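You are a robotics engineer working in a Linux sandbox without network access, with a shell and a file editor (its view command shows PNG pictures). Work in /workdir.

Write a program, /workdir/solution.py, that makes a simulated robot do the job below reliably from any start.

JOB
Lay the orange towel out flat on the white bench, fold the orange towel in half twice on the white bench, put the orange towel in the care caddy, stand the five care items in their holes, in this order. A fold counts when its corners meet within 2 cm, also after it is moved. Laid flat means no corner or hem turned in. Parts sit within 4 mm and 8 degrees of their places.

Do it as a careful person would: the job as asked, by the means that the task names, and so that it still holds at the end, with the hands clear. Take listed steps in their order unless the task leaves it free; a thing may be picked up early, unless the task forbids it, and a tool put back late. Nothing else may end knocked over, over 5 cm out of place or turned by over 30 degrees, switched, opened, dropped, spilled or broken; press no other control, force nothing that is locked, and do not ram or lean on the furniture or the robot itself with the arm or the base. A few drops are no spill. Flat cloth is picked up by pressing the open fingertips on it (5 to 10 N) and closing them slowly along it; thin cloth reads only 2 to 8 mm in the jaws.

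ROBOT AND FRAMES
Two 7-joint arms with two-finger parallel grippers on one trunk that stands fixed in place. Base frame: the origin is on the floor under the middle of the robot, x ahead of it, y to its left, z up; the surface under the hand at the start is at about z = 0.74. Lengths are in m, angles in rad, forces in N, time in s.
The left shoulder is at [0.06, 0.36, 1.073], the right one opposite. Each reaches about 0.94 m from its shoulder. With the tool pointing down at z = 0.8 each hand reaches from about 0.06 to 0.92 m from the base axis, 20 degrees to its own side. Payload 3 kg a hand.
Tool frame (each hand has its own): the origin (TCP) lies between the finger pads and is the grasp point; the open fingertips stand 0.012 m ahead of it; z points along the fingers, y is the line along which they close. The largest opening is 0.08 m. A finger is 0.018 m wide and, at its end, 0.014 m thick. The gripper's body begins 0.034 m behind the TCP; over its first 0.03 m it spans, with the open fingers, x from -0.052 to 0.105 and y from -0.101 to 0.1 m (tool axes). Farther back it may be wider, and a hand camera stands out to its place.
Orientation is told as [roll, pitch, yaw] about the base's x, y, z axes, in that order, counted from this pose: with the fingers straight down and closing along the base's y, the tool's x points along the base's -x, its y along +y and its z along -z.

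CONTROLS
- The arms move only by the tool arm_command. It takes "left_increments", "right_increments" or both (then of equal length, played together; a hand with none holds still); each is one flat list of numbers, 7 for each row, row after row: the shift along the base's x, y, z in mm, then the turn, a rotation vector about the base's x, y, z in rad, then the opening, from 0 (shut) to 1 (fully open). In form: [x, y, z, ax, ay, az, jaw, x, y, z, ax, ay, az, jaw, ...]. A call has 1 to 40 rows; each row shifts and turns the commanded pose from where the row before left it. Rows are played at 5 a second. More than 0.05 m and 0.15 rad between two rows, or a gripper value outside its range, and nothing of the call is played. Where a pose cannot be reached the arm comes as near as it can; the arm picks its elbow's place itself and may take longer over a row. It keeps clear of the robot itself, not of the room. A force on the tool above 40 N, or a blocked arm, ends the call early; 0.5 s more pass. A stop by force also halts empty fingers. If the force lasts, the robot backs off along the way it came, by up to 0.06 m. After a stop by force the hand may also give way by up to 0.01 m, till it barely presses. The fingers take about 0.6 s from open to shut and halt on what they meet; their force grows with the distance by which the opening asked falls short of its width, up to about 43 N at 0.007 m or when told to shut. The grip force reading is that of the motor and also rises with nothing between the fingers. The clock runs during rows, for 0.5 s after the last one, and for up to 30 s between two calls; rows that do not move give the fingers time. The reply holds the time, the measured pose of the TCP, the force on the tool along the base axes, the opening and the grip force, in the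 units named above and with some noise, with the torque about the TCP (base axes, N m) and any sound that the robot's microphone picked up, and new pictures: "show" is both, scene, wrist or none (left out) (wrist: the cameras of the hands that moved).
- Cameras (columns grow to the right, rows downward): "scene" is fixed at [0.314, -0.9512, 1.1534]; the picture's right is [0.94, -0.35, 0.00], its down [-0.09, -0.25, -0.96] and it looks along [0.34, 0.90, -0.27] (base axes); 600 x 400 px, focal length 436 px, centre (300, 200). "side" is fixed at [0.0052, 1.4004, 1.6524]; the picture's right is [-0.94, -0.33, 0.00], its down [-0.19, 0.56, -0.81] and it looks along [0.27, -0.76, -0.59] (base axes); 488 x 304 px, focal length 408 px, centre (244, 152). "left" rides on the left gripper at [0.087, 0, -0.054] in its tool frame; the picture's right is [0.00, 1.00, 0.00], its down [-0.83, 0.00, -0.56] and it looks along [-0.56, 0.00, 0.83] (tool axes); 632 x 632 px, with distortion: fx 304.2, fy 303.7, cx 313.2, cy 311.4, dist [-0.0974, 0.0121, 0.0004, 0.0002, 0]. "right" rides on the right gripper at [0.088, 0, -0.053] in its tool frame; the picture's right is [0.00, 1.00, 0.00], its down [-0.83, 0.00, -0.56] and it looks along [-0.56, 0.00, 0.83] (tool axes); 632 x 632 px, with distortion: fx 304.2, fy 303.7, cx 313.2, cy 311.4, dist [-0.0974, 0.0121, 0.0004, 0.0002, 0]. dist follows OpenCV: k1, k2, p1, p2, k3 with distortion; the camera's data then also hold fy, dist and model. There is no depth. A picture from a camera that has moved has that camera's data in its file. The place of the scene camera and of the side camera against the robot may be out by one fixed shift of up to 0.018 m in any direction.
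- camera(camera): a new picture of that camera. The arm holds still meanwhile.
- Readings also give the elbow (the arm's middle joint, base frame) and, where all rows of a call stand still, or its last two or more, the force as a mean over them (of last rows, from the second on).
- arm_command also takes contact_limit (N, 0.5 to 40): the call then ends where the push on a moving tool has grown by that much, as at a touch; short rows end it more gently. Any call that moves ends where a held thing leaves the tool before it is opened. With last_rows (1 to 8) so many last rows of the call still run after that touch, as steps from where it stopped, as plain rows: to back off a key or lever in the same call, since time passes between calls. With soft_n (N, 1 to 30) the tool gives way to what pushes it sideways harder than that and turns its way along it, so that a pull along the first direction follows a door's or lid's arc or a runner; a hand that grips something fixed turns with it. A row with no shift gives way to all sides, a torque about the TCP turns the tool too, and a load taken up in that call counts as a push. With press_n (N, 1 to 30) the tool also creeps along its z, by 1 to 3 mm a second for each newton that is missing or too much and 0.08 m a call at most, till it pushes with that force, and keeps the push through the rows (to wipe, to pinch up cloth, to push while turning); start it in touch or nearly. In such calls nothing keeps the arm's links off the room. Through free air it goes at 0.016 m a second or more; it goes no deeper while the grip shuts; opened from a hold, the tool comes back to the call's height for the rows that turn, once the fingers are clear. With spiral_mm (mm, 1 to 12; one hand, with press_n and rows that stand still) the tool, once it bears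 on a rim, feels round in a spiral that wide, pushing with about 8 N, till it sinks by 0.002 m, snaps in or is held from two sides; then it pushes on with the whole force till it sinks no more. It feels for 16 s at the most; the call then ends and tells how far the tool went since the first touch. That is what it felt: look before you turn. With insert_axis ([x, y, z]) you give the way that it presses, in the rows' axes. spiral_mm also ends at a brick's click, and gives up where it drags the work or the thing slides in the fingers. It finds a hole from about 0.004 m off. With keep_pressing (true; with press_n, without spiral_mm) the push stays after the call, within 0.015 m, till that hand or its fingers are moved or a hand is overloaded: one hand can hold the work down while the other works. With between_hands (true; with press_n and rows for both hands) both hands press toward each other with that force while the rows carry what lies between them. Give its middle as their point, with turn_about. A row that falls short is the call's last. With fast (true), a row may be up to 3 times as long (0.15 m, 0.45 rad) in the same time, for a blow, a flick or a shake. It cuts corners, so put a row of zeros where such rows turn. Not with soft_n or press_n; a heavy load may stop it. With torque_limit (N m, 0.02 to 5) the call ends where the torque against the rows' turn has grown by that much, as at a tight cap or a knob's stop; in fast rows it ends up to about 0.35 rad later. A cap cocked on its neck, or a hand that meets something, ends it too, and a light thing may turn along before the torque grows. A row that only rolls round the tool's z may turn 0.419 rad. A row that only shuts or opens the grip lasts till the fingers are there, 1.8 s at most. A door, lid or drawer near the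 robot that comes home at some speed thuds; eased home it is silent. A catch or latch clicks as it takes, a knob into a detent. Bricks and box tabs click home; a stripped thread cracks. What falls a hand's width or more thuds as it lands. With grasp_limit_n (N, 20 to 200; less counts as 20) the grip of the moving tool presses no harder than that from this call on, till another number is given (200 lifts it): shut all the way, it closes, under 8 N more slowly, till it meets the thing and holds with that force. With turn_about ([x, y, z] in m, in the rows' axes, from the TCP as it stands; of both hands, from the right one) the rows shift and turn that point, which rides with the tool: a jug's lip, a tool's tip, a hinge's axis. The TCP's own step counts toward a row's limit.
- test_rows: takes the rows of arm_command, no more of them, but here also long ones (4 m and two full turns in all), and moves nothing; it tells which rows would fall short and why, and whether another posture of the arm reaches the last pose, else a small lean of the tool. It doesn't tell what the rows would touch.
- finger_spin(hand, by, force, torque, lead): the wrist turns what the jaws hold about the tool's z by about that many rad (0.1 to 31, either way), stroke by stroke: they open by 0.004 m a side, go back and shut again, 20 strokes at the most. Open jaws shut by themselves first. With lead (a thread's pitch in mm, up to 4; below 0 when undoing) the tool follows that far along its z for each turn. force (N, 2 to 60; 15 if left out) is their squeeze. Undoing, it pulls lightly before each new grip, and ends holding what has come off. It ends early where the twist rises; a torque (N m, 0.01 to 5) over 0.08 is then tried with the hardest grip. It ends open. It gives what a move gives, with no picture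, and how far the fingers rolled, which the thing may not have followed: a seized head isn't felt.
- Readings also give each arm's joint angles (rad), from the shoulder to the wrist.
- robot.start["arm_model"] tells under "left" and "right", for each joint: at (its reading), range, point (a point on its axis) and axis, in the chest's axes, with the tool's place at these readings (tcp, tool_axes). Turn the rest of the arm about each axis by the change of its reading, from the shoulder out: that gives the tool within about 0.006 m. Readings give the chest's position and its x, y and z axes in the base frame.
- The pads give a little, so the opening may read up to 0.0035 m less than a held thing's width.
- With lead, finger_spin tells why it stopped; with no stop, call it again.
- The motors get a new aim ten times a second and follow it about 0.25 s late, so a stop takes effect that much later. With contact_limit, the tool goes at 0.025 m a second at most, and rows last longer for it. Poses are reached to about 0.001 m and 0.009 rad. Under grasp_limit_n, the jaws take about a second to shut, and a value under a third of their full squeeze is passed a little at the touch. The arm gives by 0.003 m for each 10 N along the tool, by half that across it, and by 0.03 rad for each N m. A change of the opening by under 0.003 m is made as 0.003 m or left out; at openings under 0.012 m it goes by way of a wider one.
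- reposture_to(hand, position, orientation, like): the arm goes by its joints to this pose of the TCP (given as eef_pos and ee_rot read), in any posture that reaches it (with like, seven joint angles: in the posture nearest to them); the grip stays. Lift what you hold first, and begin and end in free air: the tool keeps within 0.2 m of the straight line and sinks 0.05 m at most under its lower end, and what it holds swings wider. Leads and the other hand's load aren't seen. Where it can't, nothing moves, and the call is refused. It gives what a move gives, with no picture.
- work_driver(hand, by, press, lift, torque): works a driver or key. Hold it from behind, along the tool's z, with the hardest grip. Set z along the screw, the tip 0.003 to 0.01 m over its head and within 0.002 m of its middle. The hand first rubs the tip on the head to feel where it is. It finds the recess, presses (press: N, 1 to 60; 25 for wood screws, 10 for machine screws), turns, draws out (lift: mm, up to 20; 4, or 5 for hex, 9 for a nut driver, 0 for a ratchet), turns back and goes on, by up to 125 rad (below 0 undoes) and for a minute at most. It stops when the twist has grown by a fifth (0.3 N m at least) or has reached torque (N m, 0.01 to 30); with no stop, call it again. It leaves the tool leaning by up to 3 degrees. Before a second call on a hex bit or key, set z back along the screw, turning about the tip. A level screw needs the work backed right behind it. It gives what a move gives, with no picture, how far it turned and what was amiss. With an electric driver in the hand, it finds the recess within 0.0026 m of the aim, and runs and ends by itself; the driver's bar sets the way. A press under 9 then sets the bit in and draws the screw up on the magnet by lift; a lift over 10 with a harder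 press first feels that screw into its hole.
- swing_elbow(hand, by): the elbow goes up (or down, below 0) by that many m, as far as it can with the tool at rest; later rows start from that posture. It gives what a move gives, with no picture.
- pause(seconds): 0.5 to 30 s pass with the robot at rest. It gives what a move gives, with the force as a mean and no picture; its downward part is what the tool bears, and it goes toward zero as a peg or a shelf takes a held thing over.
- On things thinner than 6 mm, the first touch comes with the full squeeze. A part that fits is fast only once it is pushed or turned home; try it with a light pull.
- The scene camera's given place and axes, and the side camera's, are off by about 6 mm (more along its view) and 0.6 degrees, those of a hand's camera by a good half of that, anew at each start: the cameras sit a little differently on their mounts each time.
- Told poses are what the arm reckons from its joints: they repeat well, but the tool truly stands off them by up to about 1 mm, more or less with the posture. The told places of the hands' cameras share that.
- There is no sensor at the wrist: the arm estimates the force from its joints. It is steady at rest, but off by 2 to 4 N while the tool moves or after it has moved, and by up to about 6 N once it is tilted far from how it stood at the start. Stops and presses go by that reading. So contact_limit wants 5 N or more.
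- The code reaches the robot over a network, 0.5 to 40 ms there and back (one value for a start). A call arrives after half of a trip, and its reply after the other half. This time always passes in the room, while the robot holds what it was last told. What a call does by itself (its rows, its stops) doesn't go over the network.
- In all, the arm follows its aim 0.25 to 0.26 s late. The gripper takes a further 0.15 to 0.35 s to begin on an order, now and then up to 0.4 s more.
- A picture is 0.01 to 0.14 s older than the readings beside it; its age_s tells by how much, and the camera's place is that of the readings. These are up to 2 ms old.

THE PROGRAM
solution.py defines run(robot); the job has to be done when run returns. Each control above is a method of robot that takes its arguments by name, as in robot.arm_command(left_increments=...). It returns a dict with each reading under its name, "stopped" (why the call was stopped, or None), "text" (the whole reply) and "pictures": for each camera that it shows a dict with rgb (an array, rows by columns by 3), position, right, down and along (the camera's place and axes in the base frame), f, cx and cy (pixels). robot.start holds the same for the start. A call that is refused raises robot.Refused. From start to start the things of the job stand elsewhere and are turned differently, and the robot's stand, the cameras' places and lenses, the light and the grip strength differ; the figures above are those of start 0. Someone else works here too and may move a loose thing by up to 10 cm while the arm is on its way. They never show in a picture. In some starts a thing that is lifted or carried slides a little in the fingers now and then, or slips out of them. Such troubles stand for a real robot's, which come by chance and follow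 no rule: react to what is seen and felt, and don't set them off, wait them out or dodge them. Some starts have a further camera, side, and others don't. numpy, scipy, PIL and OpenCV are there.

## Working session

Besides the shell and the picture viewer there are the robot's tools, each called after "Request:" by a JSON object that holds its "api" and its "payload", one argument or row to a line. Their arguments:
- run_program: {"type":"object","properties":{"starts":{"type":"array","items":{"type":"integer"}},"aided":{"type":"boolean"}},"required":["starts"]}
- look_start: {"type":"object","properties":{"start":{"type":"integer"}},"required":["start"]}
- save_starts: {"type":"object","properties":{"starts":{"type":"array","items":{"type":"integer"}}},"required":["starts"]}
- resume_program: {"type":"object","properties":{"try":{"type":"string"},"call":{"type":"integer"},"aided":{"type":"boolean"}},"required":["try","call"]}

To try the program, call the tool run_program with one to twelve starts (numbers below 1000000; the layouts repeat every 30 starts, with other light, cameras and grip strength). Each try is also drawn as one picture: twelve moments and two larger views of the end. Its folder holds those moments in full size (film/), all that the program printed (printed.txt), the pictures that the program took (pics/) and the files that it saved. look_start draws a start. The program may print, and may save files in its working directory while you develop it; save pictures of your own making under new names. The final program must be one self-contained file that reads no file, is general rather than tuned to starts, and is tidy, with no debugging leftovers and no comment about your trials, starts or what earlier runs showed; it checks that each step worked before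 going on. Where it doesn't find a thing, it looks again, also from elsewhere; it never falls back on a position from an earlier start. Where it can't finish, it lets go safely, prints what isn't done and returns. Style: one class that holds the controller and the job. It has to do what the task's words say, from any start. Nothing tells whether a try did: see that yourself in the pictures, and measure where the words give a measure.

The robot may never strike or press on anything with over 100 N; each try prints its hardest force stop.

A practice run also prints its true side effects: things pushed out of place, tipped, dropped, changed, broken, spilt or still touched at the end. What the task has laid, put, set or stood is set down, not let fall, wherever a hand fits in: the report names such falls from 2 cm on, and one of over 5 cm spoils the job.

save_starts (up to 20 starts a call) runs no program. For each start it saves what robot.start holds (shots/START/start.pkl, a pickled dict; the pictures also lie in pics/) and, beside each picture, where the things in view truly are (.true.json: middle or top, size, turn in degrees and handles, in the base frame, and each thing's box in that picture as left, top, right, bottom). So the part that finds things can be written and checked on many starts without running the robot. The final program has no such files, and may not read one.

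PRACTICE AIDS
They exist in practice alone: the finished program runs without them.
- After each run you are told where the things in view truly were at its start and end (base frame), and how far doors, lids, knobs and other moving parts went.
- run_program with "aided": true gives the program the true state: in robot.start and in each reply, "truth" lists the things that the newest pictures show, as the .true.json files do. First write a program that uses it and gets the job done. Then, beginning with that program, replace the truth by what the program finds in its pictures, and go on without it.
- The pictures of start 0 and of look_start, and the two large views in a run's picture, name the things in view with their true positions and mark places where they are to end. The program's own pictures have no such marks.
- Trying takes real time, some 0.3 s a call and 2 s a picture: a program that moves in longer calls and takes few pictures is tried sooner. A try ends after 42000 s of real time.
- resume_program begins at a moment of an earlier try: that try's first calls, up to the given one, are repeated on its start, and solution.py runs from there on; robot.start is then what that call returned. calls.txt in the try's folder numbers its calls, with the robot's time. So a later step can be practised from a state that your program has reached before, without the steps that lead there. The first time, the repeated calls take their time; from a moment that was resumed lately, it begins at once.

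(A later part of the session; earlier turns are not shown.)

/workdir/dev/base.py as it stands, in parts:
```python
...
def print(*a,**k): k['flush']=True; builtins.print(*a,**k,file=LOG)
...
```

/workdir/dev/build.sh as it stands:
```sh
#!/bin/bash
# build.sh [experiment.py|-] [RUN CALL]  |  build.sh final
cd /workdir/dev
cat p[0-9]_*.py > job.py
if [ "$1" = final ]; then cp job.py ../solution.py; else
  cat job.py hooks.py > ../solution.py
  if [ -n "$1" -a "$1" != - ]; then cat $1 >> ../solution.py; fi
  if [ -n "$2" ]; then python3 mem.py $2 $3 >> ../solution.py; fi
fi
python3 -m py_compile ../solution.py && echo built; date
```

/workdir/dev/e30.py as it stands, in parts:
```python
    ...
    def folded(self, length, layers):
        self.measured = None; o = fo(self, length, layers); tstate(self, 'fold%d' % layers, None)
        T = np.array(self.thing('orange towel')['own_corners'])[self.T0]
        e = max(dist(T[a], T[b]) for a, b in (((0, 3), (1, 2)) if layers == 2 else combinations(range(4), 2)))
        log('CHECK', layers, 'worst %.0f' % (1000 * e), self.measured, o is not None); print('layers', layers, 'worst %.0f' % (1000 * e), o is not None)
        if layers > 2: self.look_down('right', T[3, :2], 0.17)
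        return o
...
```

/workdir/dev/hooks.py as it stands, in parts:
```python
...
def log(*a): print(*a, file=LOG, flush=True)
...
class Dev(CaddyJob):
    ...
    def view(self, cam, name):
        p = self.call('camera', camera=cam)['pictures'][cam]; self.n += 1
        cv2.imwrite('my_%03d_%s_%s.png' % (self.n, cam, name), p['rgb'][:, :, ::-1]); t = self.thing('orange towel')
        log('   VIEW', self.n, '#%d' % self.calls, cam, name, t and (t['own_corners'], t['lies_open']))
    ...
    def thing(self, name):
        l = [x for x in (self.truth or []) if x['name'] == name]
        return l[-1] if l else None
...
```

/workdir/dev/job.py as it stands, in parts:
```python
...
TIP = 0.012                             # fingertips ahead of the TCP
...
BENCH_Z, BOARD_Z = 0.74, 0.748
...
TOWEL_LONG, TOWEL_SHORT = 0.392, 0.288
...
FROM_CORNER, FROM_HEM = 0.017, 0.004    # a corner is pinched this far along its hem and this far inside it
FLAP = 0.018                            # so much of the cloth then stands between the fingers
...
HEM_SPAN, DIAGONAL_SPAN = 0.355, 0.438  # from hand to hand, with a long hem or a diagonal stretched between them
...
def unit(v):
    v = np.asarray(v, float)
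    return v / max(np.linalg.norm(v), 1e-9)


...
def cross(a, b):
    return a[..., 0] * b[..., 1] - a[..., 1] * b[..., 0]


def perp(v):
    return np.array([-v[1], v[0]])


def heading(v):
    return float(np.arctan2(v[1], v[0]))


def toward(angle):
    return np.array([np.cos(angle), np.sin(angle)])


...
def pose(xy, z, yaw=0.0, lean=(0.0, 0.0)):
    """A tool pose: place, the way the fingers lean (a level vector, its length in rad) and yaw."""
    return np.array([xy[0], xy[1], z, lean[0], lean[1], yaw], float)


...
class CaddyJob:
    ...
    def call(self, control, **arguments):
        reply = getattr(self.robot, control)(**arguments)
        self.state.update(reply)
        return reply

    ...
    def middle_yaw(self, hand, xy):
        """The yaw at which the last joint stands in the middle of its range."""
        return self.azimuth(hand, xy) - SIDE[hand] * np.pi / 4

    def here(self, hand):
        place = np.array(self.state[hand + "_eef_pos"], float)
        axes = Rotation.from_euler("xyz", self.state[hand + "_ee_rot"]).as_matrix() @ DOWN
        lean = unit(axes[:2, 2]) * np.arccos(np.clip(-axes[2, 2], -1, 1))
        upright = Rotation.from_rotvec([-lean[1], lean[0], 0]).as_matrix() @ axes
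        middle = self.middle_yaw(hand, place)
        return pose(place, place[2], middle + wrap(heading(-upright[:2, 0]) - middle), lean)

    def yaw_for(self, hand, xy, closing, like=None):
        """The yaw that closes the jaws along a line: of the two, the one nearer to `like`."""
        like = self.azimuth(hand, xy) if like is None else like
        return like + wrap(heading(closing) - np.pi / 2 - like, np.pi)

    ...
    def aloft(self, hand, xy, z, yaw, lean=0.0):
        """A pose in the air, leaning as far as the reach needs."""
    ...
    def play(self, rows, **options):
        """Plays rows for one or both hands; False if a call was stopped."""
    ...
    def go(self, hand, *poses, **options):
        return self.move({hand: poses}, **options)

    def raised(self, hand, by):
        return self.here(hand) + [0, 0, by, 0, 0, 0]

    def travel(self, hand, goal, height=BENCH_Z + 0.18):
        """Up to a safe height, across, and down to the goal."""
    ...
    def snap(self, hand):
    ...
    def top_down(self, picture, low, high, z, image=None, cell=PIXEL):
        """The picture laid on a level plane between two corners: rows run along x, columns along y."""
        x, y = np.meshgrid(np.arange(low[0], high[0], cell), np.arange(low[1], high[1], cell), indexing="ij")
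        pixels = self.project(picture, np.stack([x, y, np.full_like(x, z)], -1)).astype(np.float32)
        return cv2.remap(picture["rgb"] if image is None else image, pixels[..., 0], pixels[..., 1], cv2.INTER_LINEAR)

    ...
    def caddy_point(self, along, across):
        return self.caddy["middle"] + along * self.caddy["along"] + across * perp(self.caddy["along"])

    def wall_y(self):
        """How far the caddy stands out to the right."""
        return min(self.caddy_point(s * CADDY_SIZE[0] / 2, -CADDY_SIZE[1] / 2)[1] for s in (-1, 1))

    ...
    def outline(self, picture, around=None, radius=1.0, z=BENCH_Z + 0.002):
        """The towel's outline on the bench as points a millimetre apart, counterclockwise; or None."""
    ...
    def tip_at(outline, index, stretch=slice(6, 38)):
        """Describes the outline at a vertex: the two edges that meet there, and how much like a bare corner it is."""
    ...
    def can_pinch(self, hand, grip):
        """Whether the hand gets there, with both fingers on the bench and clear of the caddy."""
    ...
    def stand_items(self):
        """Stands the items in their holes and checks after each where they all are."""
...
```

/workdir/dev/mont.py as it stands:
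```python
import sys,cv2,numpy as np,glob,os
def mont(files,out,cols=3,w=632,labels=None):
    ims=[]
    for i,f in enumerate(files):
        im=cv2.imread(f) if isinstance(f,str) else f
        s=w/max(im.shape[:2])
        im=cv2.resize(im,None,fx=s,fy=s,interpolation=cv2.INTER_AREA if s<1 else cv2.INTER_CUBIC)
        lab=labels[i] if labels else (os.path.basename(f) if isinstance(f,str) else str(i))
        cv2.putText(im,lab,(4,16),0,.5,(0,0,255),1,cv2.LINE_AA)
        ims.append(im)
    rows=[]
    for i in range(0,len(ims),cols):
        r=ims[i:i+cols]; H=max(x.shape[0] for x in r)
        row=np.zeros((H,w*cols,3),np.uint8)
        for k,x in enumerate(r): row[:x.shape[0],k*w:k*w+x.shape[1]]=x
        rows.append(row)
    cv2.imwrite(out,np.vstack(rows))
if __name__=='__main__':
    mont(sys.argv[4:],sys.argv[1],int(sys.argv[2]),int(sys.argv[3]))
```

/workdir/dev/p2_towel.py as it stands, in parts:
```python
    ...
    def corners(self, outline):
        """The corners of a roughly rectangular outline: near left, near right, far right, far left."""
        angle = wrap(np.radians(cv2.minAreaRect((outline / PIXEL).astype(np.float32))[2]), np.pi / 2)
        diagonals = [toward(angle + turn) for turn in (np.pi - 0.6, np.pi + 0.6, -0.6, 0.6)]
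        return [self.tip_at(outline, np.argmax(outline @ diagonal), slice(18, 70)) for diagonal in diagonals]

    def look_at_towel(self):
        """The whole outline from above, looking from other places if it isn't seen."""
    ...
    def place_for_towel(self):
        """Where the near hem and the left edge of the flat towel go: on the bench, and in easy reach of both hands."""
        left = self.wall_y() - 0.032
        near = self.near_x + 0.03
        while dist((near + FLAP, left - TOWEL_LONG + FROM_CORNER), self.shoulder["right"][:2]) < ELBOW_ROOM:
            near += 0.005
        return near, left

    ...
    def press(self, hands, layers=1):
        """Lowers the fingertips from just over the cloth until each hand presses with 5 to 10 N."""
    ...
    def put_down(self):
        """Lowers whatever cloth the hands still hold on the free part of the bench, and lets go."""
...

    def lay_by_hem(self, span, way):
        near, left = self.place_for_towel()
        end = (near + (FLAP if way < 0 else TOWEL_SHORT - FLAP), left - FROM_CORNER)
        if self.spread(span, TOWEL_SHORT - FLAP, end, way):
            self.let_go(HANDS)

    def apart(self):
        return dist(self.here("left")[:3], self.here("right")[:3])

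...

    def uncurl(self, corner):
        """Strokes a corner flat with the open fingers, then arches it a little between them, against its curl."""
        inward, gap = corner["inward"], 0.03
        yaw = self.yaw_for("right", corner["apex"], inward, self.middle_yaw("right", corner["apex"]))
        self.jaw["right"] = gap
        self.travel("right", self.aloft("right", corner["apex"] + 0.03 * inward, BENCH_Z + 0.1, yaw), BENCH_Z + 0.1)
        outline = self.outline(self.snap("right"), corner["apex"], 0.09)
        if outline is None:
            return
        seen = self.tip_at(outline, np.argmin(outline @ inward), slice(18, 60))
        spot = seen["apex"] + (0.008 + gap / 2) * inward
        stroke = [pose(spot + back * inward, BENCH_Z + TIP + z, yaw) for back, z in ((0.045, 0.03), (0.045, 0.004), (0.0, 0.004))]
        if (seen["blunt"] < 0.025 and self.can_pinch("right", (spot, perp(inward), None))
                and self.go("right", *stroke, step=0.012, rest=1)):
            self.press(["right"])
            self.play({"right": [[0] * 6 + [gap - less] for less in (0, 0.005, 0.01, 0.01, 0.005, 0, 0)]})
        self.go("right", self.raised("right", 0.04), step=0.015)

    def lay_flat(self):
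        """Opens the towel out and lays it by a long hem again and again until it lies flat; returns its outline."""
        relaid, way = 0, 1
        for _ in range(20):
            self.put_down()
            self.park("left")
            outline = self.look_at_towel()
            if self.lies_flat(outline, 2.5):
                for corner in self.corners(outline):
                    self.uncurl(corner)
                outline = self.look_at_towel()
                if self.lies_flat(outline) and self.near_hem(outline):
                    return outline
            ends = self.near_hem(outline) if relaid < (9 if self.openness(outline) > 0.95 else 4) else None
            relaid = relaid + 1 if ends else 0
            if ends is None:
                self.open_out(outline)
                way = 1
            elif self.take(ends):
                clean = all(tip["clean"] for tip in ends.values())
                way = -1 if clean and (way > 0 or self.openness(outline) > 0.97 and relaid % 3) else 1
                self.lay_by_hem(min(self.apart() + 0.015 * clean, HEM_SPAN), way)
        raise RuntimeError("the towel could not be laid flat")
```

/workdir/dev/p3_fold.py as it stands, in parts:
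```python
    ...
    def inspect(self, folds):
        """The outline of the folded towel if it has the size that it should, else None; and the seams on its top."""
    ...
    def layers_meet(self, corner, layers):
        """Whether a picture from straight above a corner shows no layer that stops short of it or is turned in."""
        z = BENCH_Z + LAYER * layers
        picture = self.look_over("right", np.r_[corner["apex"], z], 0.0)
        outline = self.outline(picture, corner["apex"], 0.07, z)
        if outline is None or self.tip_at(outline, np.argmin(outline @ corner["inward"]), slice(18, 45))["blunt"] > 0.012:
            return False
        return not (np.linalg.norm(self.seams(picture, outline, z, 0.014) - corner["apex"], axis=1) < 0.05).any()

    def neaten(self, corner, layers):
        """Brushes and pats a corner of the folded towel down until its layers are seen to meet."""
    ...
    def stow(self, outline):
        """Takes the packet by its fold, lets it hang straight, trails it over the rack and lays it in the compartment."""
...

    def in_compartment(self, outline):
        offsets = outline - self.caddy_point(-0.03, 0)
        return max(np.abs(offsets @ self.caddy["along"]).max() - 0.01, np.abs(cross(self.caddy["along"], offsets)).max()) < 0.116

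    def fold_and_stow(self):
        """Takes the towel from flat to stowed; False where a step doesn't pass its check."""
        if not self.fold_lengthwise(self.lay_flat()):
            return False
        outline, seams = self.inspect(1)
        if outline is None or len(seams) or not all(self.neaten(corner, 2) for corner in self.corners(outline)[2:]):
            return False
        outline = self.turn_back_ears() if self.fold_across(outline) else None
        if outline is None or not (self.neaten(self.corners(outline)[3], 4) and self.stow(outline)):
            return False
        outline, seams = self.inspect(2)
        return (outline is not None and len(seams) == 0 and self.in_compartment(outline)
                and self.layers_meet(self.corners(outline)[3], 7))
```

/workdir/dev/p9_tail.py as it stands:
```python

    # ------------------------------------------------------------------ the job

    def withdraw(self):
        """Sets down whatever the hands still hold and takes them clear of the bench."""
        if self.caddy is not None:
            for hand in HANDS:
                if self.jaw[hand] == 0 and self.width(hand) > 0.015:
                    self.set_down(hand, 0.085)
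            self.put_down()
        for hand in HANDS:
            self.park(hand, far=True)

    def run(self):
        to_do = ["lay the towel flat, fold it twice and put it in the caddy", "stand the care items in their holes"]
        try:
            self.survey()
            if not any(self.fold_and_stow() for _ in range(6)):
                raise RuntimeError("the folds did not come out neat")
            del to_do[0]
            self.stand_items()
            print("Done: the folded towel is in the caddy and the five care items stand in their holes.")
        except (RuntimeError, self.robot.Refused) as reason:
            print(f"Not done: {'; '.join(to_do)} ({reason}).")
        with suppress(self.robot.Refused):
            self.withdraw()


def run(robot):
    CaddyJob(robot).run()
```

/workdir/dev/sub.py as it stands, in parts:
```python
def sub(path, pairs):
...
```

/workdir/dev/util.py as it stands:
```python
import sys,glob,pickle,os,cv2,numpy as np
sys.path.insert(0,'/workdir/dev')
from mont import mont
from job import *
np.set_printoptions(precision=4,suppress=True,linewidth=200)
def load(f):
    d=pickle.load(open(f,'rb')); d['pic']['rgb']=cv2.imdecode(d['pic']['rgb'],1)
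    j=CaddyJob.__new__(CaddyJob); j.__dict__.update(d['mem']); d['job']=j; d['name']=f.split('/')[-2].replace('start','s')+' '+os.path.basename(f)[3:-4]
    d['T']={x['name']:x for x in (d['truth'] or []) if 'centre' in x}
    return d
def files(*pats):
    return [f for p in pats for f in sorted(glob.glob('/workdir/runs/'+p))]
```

```bash
cd /workdir/dev; cat > t48.py <<'EOF'
from util import *
import re
ims=[];N=[]
for run in [r for a in sys.argv[1:] for r in sorted(glob.glob('/workdir/runs/%s*'%a))]:
    L=open(run+'/log.txt').read().split('\n'); k=-1
    for i,l in enumerate(L):
        m=re.match(r'> uncurl tip\[(.*?)\]',l)
        if not m: continue
        k+=1; p=np.array(m.group(1).split(),float)
        n=next(int(x.split()[1]) for x in L[i:] if x.startswith('   PIC'))
        d=load(glob.glob(run+'/my_%03d_*'%n)[0]); j=d['job']
        inward=unit([[1,-1],[1,1],[-1,1],[-1,-1]][k%4]); o=j.outline(d['pic'],p,0.09)
        seen=j.tip_at(o,np.argmin(o@inward),slice(18,60)); spot=seen['apex']+0.023*inward
        T=np.array(d['T']['orange towel']['own_corners']); t=T[np.argmin(np.linalg.norm(T[:,:2]-p,axis=1))]
        ok=j.can_pinch('right',(spot,perp(inward),None))
        if not ok or t[2]>0.7495:
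            print(d['name'],k%4,'ok' if ok else 'SKIP','wall %.0f'%(1000*(j.wall_y()-seen['apex'][1])),'blunt %.0f'%(1000*seen['blunt']),'z %.0f'%(1000*(t[2]-.741)),'tip in %.0f'%(1000*(t[:2]-seen['apex'])@inward))
            ims.append(j.top_down(d['pic'],p-0.05,p+0.05,0.742,cell=0.0005)[::-1,::-1,::-1].copy()); N.append(d['name'][5:12]+' z%.0f'%(1000*(t[2]-.741)))
mont(ims,'/workdir/v/a.png',8,200,N)
EOF
python3 t48.py 077
```

```text
077_s563 021_r_uncurl 0 SKIP wall 26 blunt 2 z 0 tip in -1
077_s564 054_r_uncurl 0 ok wall 29 blunt 1 z 12 tip in -1
077_s564 055_r_uncurl 1 ok wall 412 blunt 1 z 13 tip in -7
077_s567 020_r_uncurl 1 ok wall 414 blunt 1 z 11 tip in -1
077_s568 053_r_uncurl 0 SKIP wall 19 blunt 4 z 9 tip in 4
077_s568 055_r_uncurl 2 ok wall 411 blunt 8 z 13 tip in 12
077_s568 101_r_uncurl 0 ok wall 37 blunt 3 z 12 tip in -7
077_s569 026_r_uncurl 3 ok wall 29 blunt 9 z 25 tip in 12
077_s569 045_r_uncurl 0 ok wall 37 blunt 9 z 9 tip in 11
077_s569 053_r_uncurl 0 SKIP wall 23 blunt 6 z 7 tip in 4
077_s569 061_r_uncurl 0 ok wall 30 blunt 4 z 11 tip in 4
077_s569 093_r_uncurl 0 SKIP wall -2 blunt 0 z 13 tip in -0
077_s569 094_r_uncurl 1 ok wall 393 blunt 1 z 31 tip in 8
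077_s569 095_r_uncurl 2 ok wall 402 blunt 7 z 14 tip in 9
077_s569 096_r_uncurl 3 ok wall 22 blunt 14 z 9 tip in 13
077_s569 104_r_uncurl 0 SKIP wall -7 blunt 7 z 17 tip in 7
077_s569 105_r_uncurl 1 ok wall 380 blunt 1 z 17 tip in -1
077_s569 107_r_uncurl 3 ok wall 5 blunt 2 z 21 tip in 4
077_s569 182_r_uncurl 0 SKIP wall -7 blunt 7 z 4 tip in 7
077_s569 183_r_uncurl 1 ok wall 380 blunt 5 z 16 tip in -1
077_s569 185_r_uncurl 3 ok wall 10 blunt 3 z 18 tip in 10
077_s572 020_r_uncurl 0 SKIP wall 1 blunt 1 z 1 tip in -0
077_s572 084_r_uncurl 0 ok wall 37 blunt 8 z 14 tip in 9
077_s572 086_r_uncurl 2 ok wall 421 blunt 7 z 12 tip in 18
077_s572 087_r_uncurl 3 ok wall 33 blunt 1 z 11 tip in -1
077_s576 021_r_uncurl 0 SKIP wall 6 blunt 15 z 21 tip in 19
077_s576 038_r_uncurl 0 SKIP wall 10 blunt 8 z 11 tip in 21
077_s576 040_r_uncurl 2 ok wall 402 blunt 3 z 22 tip in 6
077_s576 046_r_uncurl 0 SKIP wall 2 blunt 1 z 0 tip in -9
077_s576 090_r_uncurl 0 SKIP wall 4 blunt 1 z 8 tip in 1
077_s576 139_r_uncurl 0 SKIP wall 10 blunt 1 z 3 tip in 0
077_s576 141_r_uncurl 2 ok wall 404 blunt 4 z 17 tip in 6
077_s578 032_r_uncurl 1 ok wall 414 blunt 1 z 11 tip in -2
077_s578 033_r_uncurl 2 ok wall 408 blunt 7 z 10 tip in 6
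077_s579 018_r_uncurl 0 ok wall 31 blunt 4 z 17 tip in 4
```

View /workdir/v/a.png

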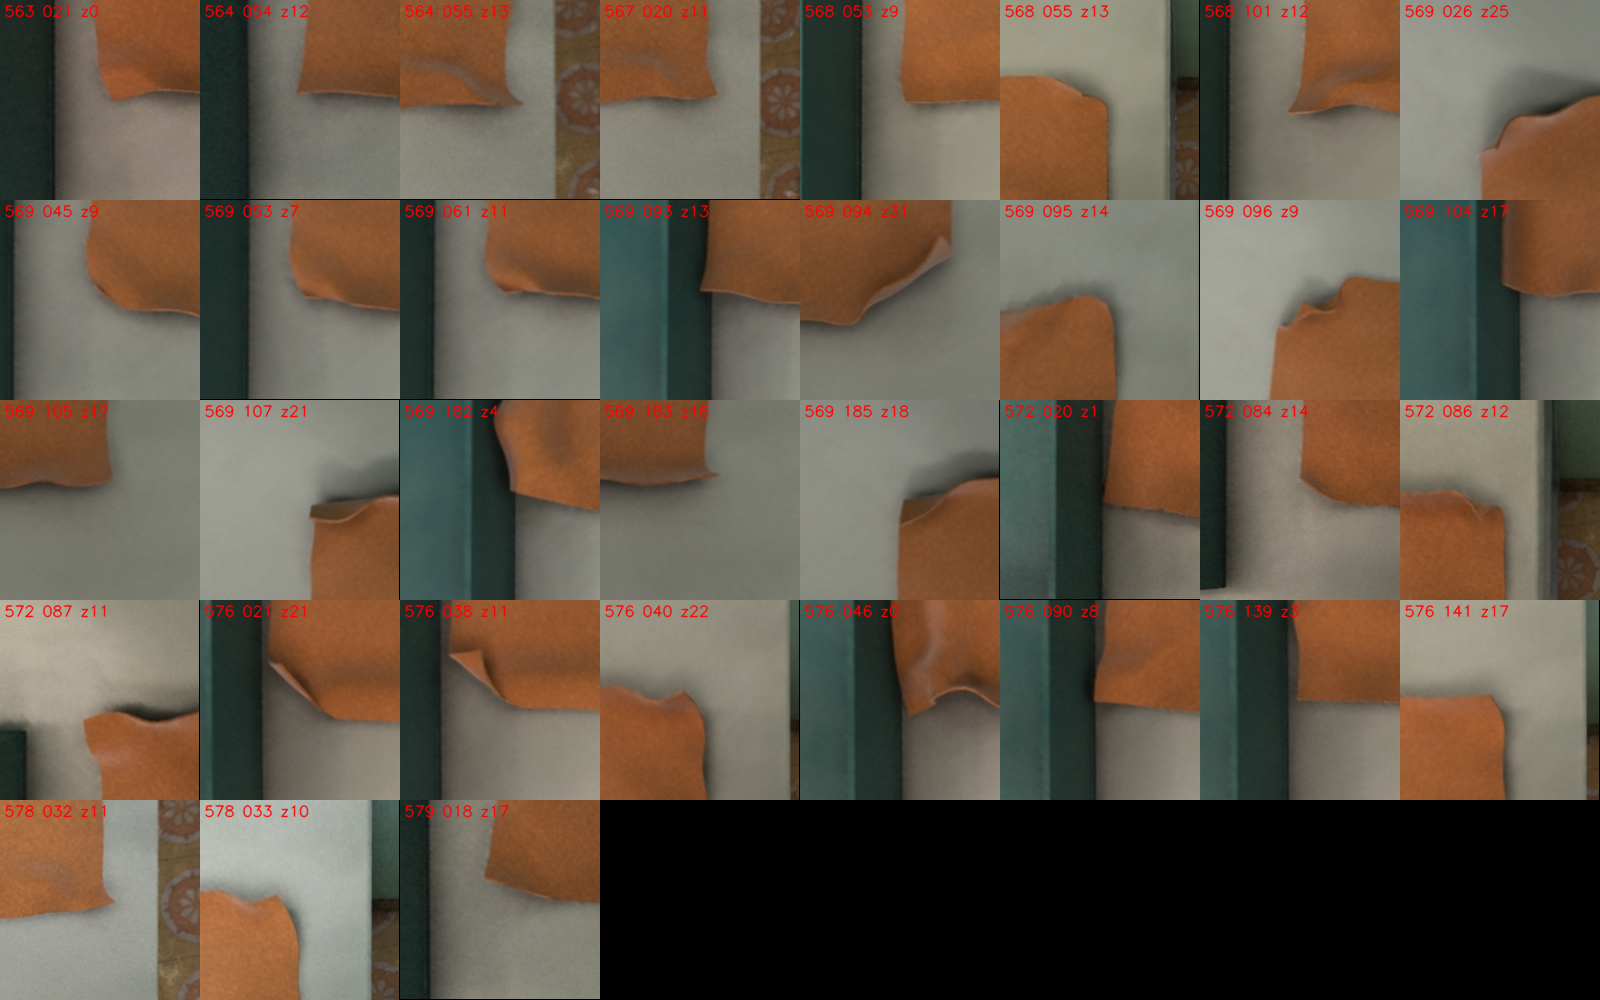

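```bash
cd /workdir/dev; cat sub.py; cat mem.py; grep -n 'PIC 33 \|PIC 31 ' ../runs/077_start578/log.txt | cut -c1-60; grep -n 'PIC 55 ' ../runs/077_start568/log.txt | cut -c1-60; grep -n 'PIC 8[46] ' ../runs/077_start572/log.txt | cut -c1-60;  grep -n 'PIC 26 \|PIC 45 ' ../runs/077_start569/log.txt | cut -c1-60; ls e3[5-9].py e4*.py; cat e40.py; grep '< uncurl' ../runs/077_start578/log.txt
```

```text
def sub(path, pairs):
    s=open(path).read()
    for a,b in pairs:
        if isinstance(a,tuple):
            i=s.index(a[0]); j=s.index(a[1],i); s=s[:i]+b+s[j:]
        else:
            assert s.count(a)==1,(a,s.count(a)); s=s.replace(a,b)
    open(path,'w').write(s)
import sys,glob,pickle
# mem.py RUN CALL : memory of the last picture taken up to that call
run,call=sys.argv[1],int(sys.argv[2]); best=None
for f in sorted(glob.glob('/workdir/runs/%s/my_*.pkl'%run)):
    m=pickle.load(open(f,'rb'))['mem']
    if best is None or m['calls']<=call: best=m
print('MEM = %r\nCALLS = %d'%(pickle.dumps(best),call))
248:   PIC 31 #188 right uncurl ([[0.711, -0.028, 0.741], [0
266:   PIC 33 #202 right uncurl ([[0.708, -0.026, 0.741], [0
384:   PIC 55 #287 right uncurl ([[0.436, -0.43, 0.741], [0.
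744:   PIC 84 #522 right uncurl ([[0.378, -0.598, 0.743], [0
763:   PIC 86 #536 right uncurl ([[0.377, -0.599, 0.742], [0
201:   PIC 26 #149 right uncurl ([[0.704, -0.486, 0.741], [0
376:   PIC 45 #279 right uncurl ([[0.72, -0.106, 0.741], [0.
e35.py
e36.py
e37.py
e38.py
e39.py
e4.py
e40.py
e41.py
def experiment(job):
    job.put_down(); job.view('left', 'after'); job.park('left'); job.look_at_towel()
< uncurl None t=432 #193 real=1355
< uncurl None t=452 #200 real=1406
< uncurl None t=470 #207 real=1450
< uncurl None t=485 #214 real=1480
```

```bash
cd /workdir/dev; cat e39.py; grep -n 'inset' p2_towel.py | head
```

```text
def arch(self, corner, overlap, gap0, gap1):
    inward = corner["inward"]; spot = corner["apex"] + (overlap + gap0 / 2) * inward
    yaw = self.yaw_for("right", spot, inward, self.middle_yaw("right", spot)); start = spot + 0.035 * inward
    self.jaw["right"] = gap0
    if not (self.travel("right", pose(start, BENCH_Z + 0.04, yaw), BENCH_Z + 0.075)
            and self.go("right", pose(start, BENCH_Z + TIP + 0.004, yaw), pose(spot, BENCH_Z + TIP + 0.004, yaw), step=0.012, rest=1)):
        return
    self.press(["right"])
    self.play({"right": [[0] * 6 + [gap] for gap in (gap0, (gap0 + gap1) / 2, gap1, gap1)]})
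    zs(self, 'closed'); self.view('right', 'arch')
    self.play({"right": [[0] * 6 + [gap] for gap in ((gap0 + gap1) / 2, gap0, gap0)]})
    self.go("right", self.raised("right", 0.04), step=0.015)
def zs(job, name):
    job.call('camera', camera='right'); T = np.array(job.thing('orange towel')['own_corners'])
    T = T[[np.argmax(T[:, :2] @ d) for d in ([-1, 1], [-1, -1], [1, -1], [1, 1])]]
    if name == 'start': job.Z0 = T
    log('Z', name, (1000 * (T - np.c_[job.Z0[:, :2], [0.741] * 4])).round().astype(int).tolist())
def experiment(job):
    o = job.look_at_towel(); C = job.corners(o); zs(job, 'start')
    for k, a in ((0, (0.008, 0.03, 0.02)), (0, (0.008, 0.03, 0.012)), (3, (0.008, 0.03, 0.016)), (1, (0.008, 0.03, 0.016))):
        arch(job, C[k], *a); zs(job, 'after %d %s' % (k, a))
    job.look_at_towel()
```

```bash
cd /workdir/dev; cp p2_towel.py old_p2_v7.txt; cp p3_fold.py old_p3_v5.txt; python3 - <<'EOF'
from sub import sub
sub('p2_towel.py',[
('''    def lay_by_hem(self, span, way):
        near, left = self.place_for_towel()
        end = (near + (FLAP if way < 0 else TOWEL_SHORT - FLAP), left - FROM_CORNER)
''','''    def lay_by_hem(self, span, way, inset=FROM_CORNER):
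        """Lays the towel in its place by a long hem, which the left hand holds `inset` from its end."""
        near, left = self.place_for_towel()
        end = (near + (FLAP if way < 0 else TOWEL_SHORT - FLAP), left - inset)
'''),
('''                self.lay_by_hem(min(self.apart() + 0.015 * clean, HEM_SPAN), way)
''','''                inset = np.clip(ends["left"]["apex"][1] - self.here("left")[1], FROM_CORNER, 0.05)
                self.lay_by_hem(min(self.apart() + 0.015 * clean, HEM_SPAN), way, inset)
'''),
('        for _ in range(20):\n            self.put_down()','        for _ in range(30):\n            self.put_down()'),
(('    def uncurl(self, corner):','    def lay_flat(self):'),'''    def uncurl(self, corner):
        """Strokes a corner flat with the open fingers, then arches it a little between them, against its curl."""
        inward, gap = corner["inward"], 0.03
        yaw = self.yaw_for("right", corner["apex"], inward, self.middle_yaw("right", corner["apex"]))
        self.jaw["right"] = gap
        self.travel("right", self.aloft("right", corner["apex"] + 0.03 * inward, BENCH_Z + 0.1, yaw), BENCH_Z + 0.1)
        outline = self.outline(self.snap("right"), corner["apex"], 0.09)
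        if outline is None:
            return
        seen = self.tip_at(outline, np.argmin(outline @ inward), slice(18, 60))
        for turn in (0.0, 0.4, -0.4, 0.78, -0.78) if seen["blunt"] < 0.025 else ():     # askew, if the caddy is in the way
            way = toward(heading(inward) + turn)
            spot = seen["apex"] + 0.008 * inward + gap / 2 * way
            if self.can_pinch("right", (spot, perp(way), None)):
                if self.go("right", *(pose(spot + back * way, BENCH_Z + TIP + z, yaw + turn)
                                      for back, z in ((0.045, 0.03), (0.045, 0.004), (0.0, 0.004))), step=0.012, rest=1):
                    self.press(["right"])
                    self.play({"right": [[0] * 6 + [gap - less] for less in (0, 0.005, 0.01, 0.01, 0.005, 0, 0)]})
                self.go("right", self.raised("right", 0.04), step=0.015)
                return

'''),
])
sub('p3_fold.py',[
('''        return not (np.linalg.norm(self.seams(picture, outline, z, 0.014) - corner["apex"], axis=1) < 0.05).any()
''','''        seams = self.seams(picture, outline, z, 0.009 if layers == 2 else 0.014)
        return not (np.linalg.norm(seams - corner["apex"], axis=1) < 0.05).any()
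'''),
('''    def in_compartment(self, outline):
        offsets = outline - self.caddy_point(-0.03, 0)
        return max(np.abs(offsets @ self.caddy["along"]).max() - 0.01, np.abs(cross(self.caddy["along"], offsets)).max()) < 0.116
''','''    def lies_stowed(self):
        """Whether the towel is seen to lie in the compartment, neatly folded."""
        outline, seams = self.inspect(2)
        if outline is None or len(seams):
            return False
        offsets, along = outline - self.caddy_point(-0.03, 0), self.caddy["along"]
        return (np.abs(offsets @ along).max() < 0.126 and np.abs(cross(along, offsets)).max() < 0.116
                and self.layers_meet(self.corners(outline)[3], 7))
'''),
(('        if outline is None or not (self.neaten(self.corners(outline)[3], 4)','                and self.layers_meet(self.corners(outline)[3], 7))\n'),'@@'),
])
s=open('p3_fold.py').read()
s=s.replace('@@                and self.layers_meet(self.corners(outline)[3], 7))\n','''        return outline is not None and self.neaten(self.corners(outline)[3], 4) and self.stow(outline) and self.lies_stowed()
''')
open('p3_fold.py','w').write(s)
sub('p9_tail.py',[('''            self.stand_items()
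''','''            self.stand_items()
            to_do = ["leave the towel neatly folded"]
            if not self.lies_stowed():
                raise RuntimeError("it no longer looks so, and cannot be folded anew past the standing items")
''')])
EOF
tail -22 p3_fold.py; cat > e42.py <<'EOF'
exec(open('/dev/null').read()) if False else None
def arch(self, apex, inward, overlap, gap0, gap1):
    spot = apex + (overlap + gap0 / 2) * inward
    yaw = self.yaw_for("right", spot, inward, self.middle_yaw("right", spot)); start = spot + 0.045 * inward
    self.jaw["right"] = gap0
    if not (self.travel("right", pose(start, BENCH_Z + 0.04, yaw), BENCH_Z + 0.075)
            and self.go("right", pose(start, BENCH_Z + TIP + 0.004, yaw), pose(spot, BENCH_Z + TIP + 0.004, yaw), step=0.012, rest=1)):
        return
    self.press(["right"]); zs(self, '   pressed')
    self.play({"right": [[0] * 6 + [gap] for gap in (gap0, (gap0 + gap1) / 2, gap1, gap1)]})
    zs(self, '   closed'); self.view('right', 'arch')
    self.play({"right": [[0] * 6 + [gap] for gap in ((gap0 + gap1) / 2, gap0, gap0)]})
    self.go("right", self.raised("right", 0.04), step=0.015)
def zs(job, name):
    job.call('camera', camera='right'); T = np.array(job.thing('orange towel')['own_corners'])
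    t = T[np.argmin(T[:, :2] @ job.inw)]; o = t[:2] - job.apex
    print('Z', name, 'in %.0f side %.0f z %.0f' % (1000 * o @ job.inw, 1000 * cross(job.inw, o), 1000 * (t[2] - .741)))
def experiment(job):
    c = job.corners(job.look_at_towel())[K]; job.inw = inward = c['inward']
    job.jaw['right'] = 0.03
    job.travel("right", job.aloft("right", c["apex"] + 0.03 * inward, BENCH_Z + 0.1, job.yaw_for("right", c["apex"], inward, job.middle_yaw("right", c["apex"]))), BENCH_Z + 0.1)
    o = job.outline(job.snap("right"), c["apex"], 0.09); job.apex = job.tip_at(o, np.argmin(o @ inward), slice(18, 60))['apex']; zs(job, 'start')
    for a in TRIALS:
        arch(job, job.apex, inward, *a); zs(job, 'after %s' % (a,))
K = 2; TRIALS = [(0.003, 0.024, 0.014), (0.003, 0.024, 0.014)]
EOF
sed -i 1d e42.py; ./build.sh e42.py 077_start578 200
```

```text
        self.let_go(["right"])
        return True

    def lies_stowed(self):
        """Whether the towel is seen to lie in the compartment, neatly folded."""
        outline, seams = self.inspect(2)
        if outline is None or len(seams):
            return False
        offsets, along = outline - self.caddy_point(-0.03, 0), self.caddy["along"]
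        return (np.abs(offsets @ along).max() < 0.126 and np.abs(cross(along, offsets)).max() < 0.116
                and self.layers_meet(self.corners(outline)[3], 7))

    def fold_and_stow(self):
        """Takes the towel from flat to stowed; False where a step doesn't pass its check."""
        if not self.fold_lengthwise(self.lay_flat()):
            return False
        outline, seams = self.inspect(1)
        if outline is None or len(seams) or not all(self.neaten(corner, 2) for corner in self.corners(outline)[2:]):
            return False
        outline = self.turn_back_ears() if self.fold_across(outline) else None
        return outline is not None and self.neaten(self.corners(outline)[3], 4) and self.stow(outline) and self.lies_stowed()

built
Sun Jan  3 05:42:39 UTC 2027
```

Request:
{"api": "resume_program", "payload": {
  "try": "077_start578",
  "call": 200,
  "aided": true
}}

```text
start 578: the program ran to its end; ended at 483 s after 28 calls; force stops 0; side effects: none; picture: runs/078_start578/film.png
truly, at the start (base frame, m): orange towel middle [0.543, -0.207, 0.761], its own corners [[0.625, -0.29, 0.753], [0.555, -0.27, 0.743], [0.586, -0.169, 0.758], [0.526, -0.26, 0.741]], 21% lying open; white bench top [0.69, 0.129, 0.74], turned 90.0 degrees; care caddy top [0.465, 0.104, 0.744], turned 90.0 degrees; green solution bottle middle [0.542, 0.299, 0.794], turned -90.0 degrees; mini whitener bottle middle [0.356, 0.299, 0.788], turned -90.0 degrees; round dauber brush middle [0.602, 0.299, 0.79], turned -90.0 degrees; suede eraser middle [0.478, 0.299, 0.779], turned -90.0 degrees; cedar block middle [0.416, 0.299, 0.775], turned -90.0 degrees; stock board middle [0.48, 0.299, 0.744], turned -90.0 degrees; folded grey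 shorts middle [0.486, 0.529, 0.764], turned -89.0 degrees; care caddy middle [0.495, 0.104, 0.758], turned -90.0 degrees; folded black shorts middle [0.478, 0.526, 0.748], turned -91.0 degrees
truly, at the end (base frame, m): orange towel middle [0.579, -0.235, 0.741], its own corners [[0.713, -0.031, 0.741], [0.423, -0.048, 0.741], [0.44, -0.44, 0.746], [0.731, -0.421, 0.748]], 100% lying open; white bench top [0.69, 0.129, 0.74], turned 90.0 degrees; care caddy top [0.465, 0.104, 0.744], turned 90.0 degrees; green solution bottle middle [0.542, 0.299, 0.794], turned -90.0 degrees; mini whitener bottle middle [0.356, 0.299, 0.788], turned -90.0 degrees; round dauber brush middle [0.602, 0.299, 0.79], turned -90.0 degrees; suede eraser middle [0.478, 0.299, 0.779], turned -90.0 degrees; cedar block middle [0.416, 0.299, 0.775], turned -90.0 degrees; stock board middle [0.48, 0.299, 0.744], turned -90.0 degrees; folded grey shorts middle [0.486, 0.529, 0.764], turned -89.0 degrees; care caddy middle [0.495, 0.104, 0.758], turned -90.0 degrees; folded black shorts middle [0.478, 0.526, 0.748], turned -91.0 degrees
Z start in 6 side -4 z 10
Z    pressed in -3 side -3 z -1
Z    closed in 4 side -3 z -1
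Z after (0.003, 0.024, 0.014) in -3 side -5 z 8
Z    pressed in -8 side -4 z -1
Z    closed in -3 side -5 z 0
Z after (0.003, 0.024, 0.014) in -7 side -5 z 7
```

```bash
cd /workdir/dev; ./build.sh final; tail -22 ../solution.py; awk 'length>130' ../solution.py | wc -l; python3 - <<'EOF'
import ast,re
src=open('/workdir/solution.py').read(); t=ast.parse(src)
cls=[n for n in t.body if isinstance(n,ast.ClassDef)][0]
for f in cls.body:
    if isinstance(f,ast.FunctionDef) and len(re.findall(r'\b'+f.name+r'\b',src))<2: print('unused method',f.name)
names={f.name for f in cls.body if isinstance(f,ast.FunctionDef)}
attrs={n.attr for n in ast.walk(cls) if isinstance(n,ast.Attribute) and isinstance(n.value,ast.Name) and n.value.id=='self'}
print(attrs-names)
for n in t.body:
    if isinstance(n,ast.Assign):
        for x in ast.walk(n.targets[0]):
            if isinstance(x,ast.Name) and len(re.findall(r'\b'+x.id+r'\b',src))<2: print('unused',x.id)
    if isinstance(n,ast.FunctionDef) and len(re.findall(r'\b'+n.name+r'\b',src))<2: print('unused',n.name)
EOF
```

```text
built
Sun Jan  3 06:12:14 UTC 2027
            self.park(hand, far=True)

    def run(self):
        to_do = ["lay the towel flat, fold it twice and put it in the caddy", "stand the care items in their holes"]
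        try:
            self.survey()
            if not any(self.fold_and_stow() for _ in range(6)):
                raise RuntimeError("the folds did not come out neat")
            del to_do[0]
            self.stand_items()
            to_do = ["leave the towel neatly folded"]
            if not self.lies_stowed():
                raise RuntimeError("it no longer looks so, and cannot be folded anew past the standing items")
            print("Done: the folded towel is in the caddy and the five care items stand in their holes.")
        except (RuntimeError, self.robot.Refused) as reason:
            print(f"Not done: {'; '.join(to_do)} ({reason}).")
        with suppress(self.robot.Refused):
            self.withdraw()


def run(robot):
    CaddyJob(robot).run()
1
unused method __init__
{'right_y', 'state', 'shoulder', 'near_x', 'jaw', 'mount', 'caddy', 'twist', 'robot'}
```

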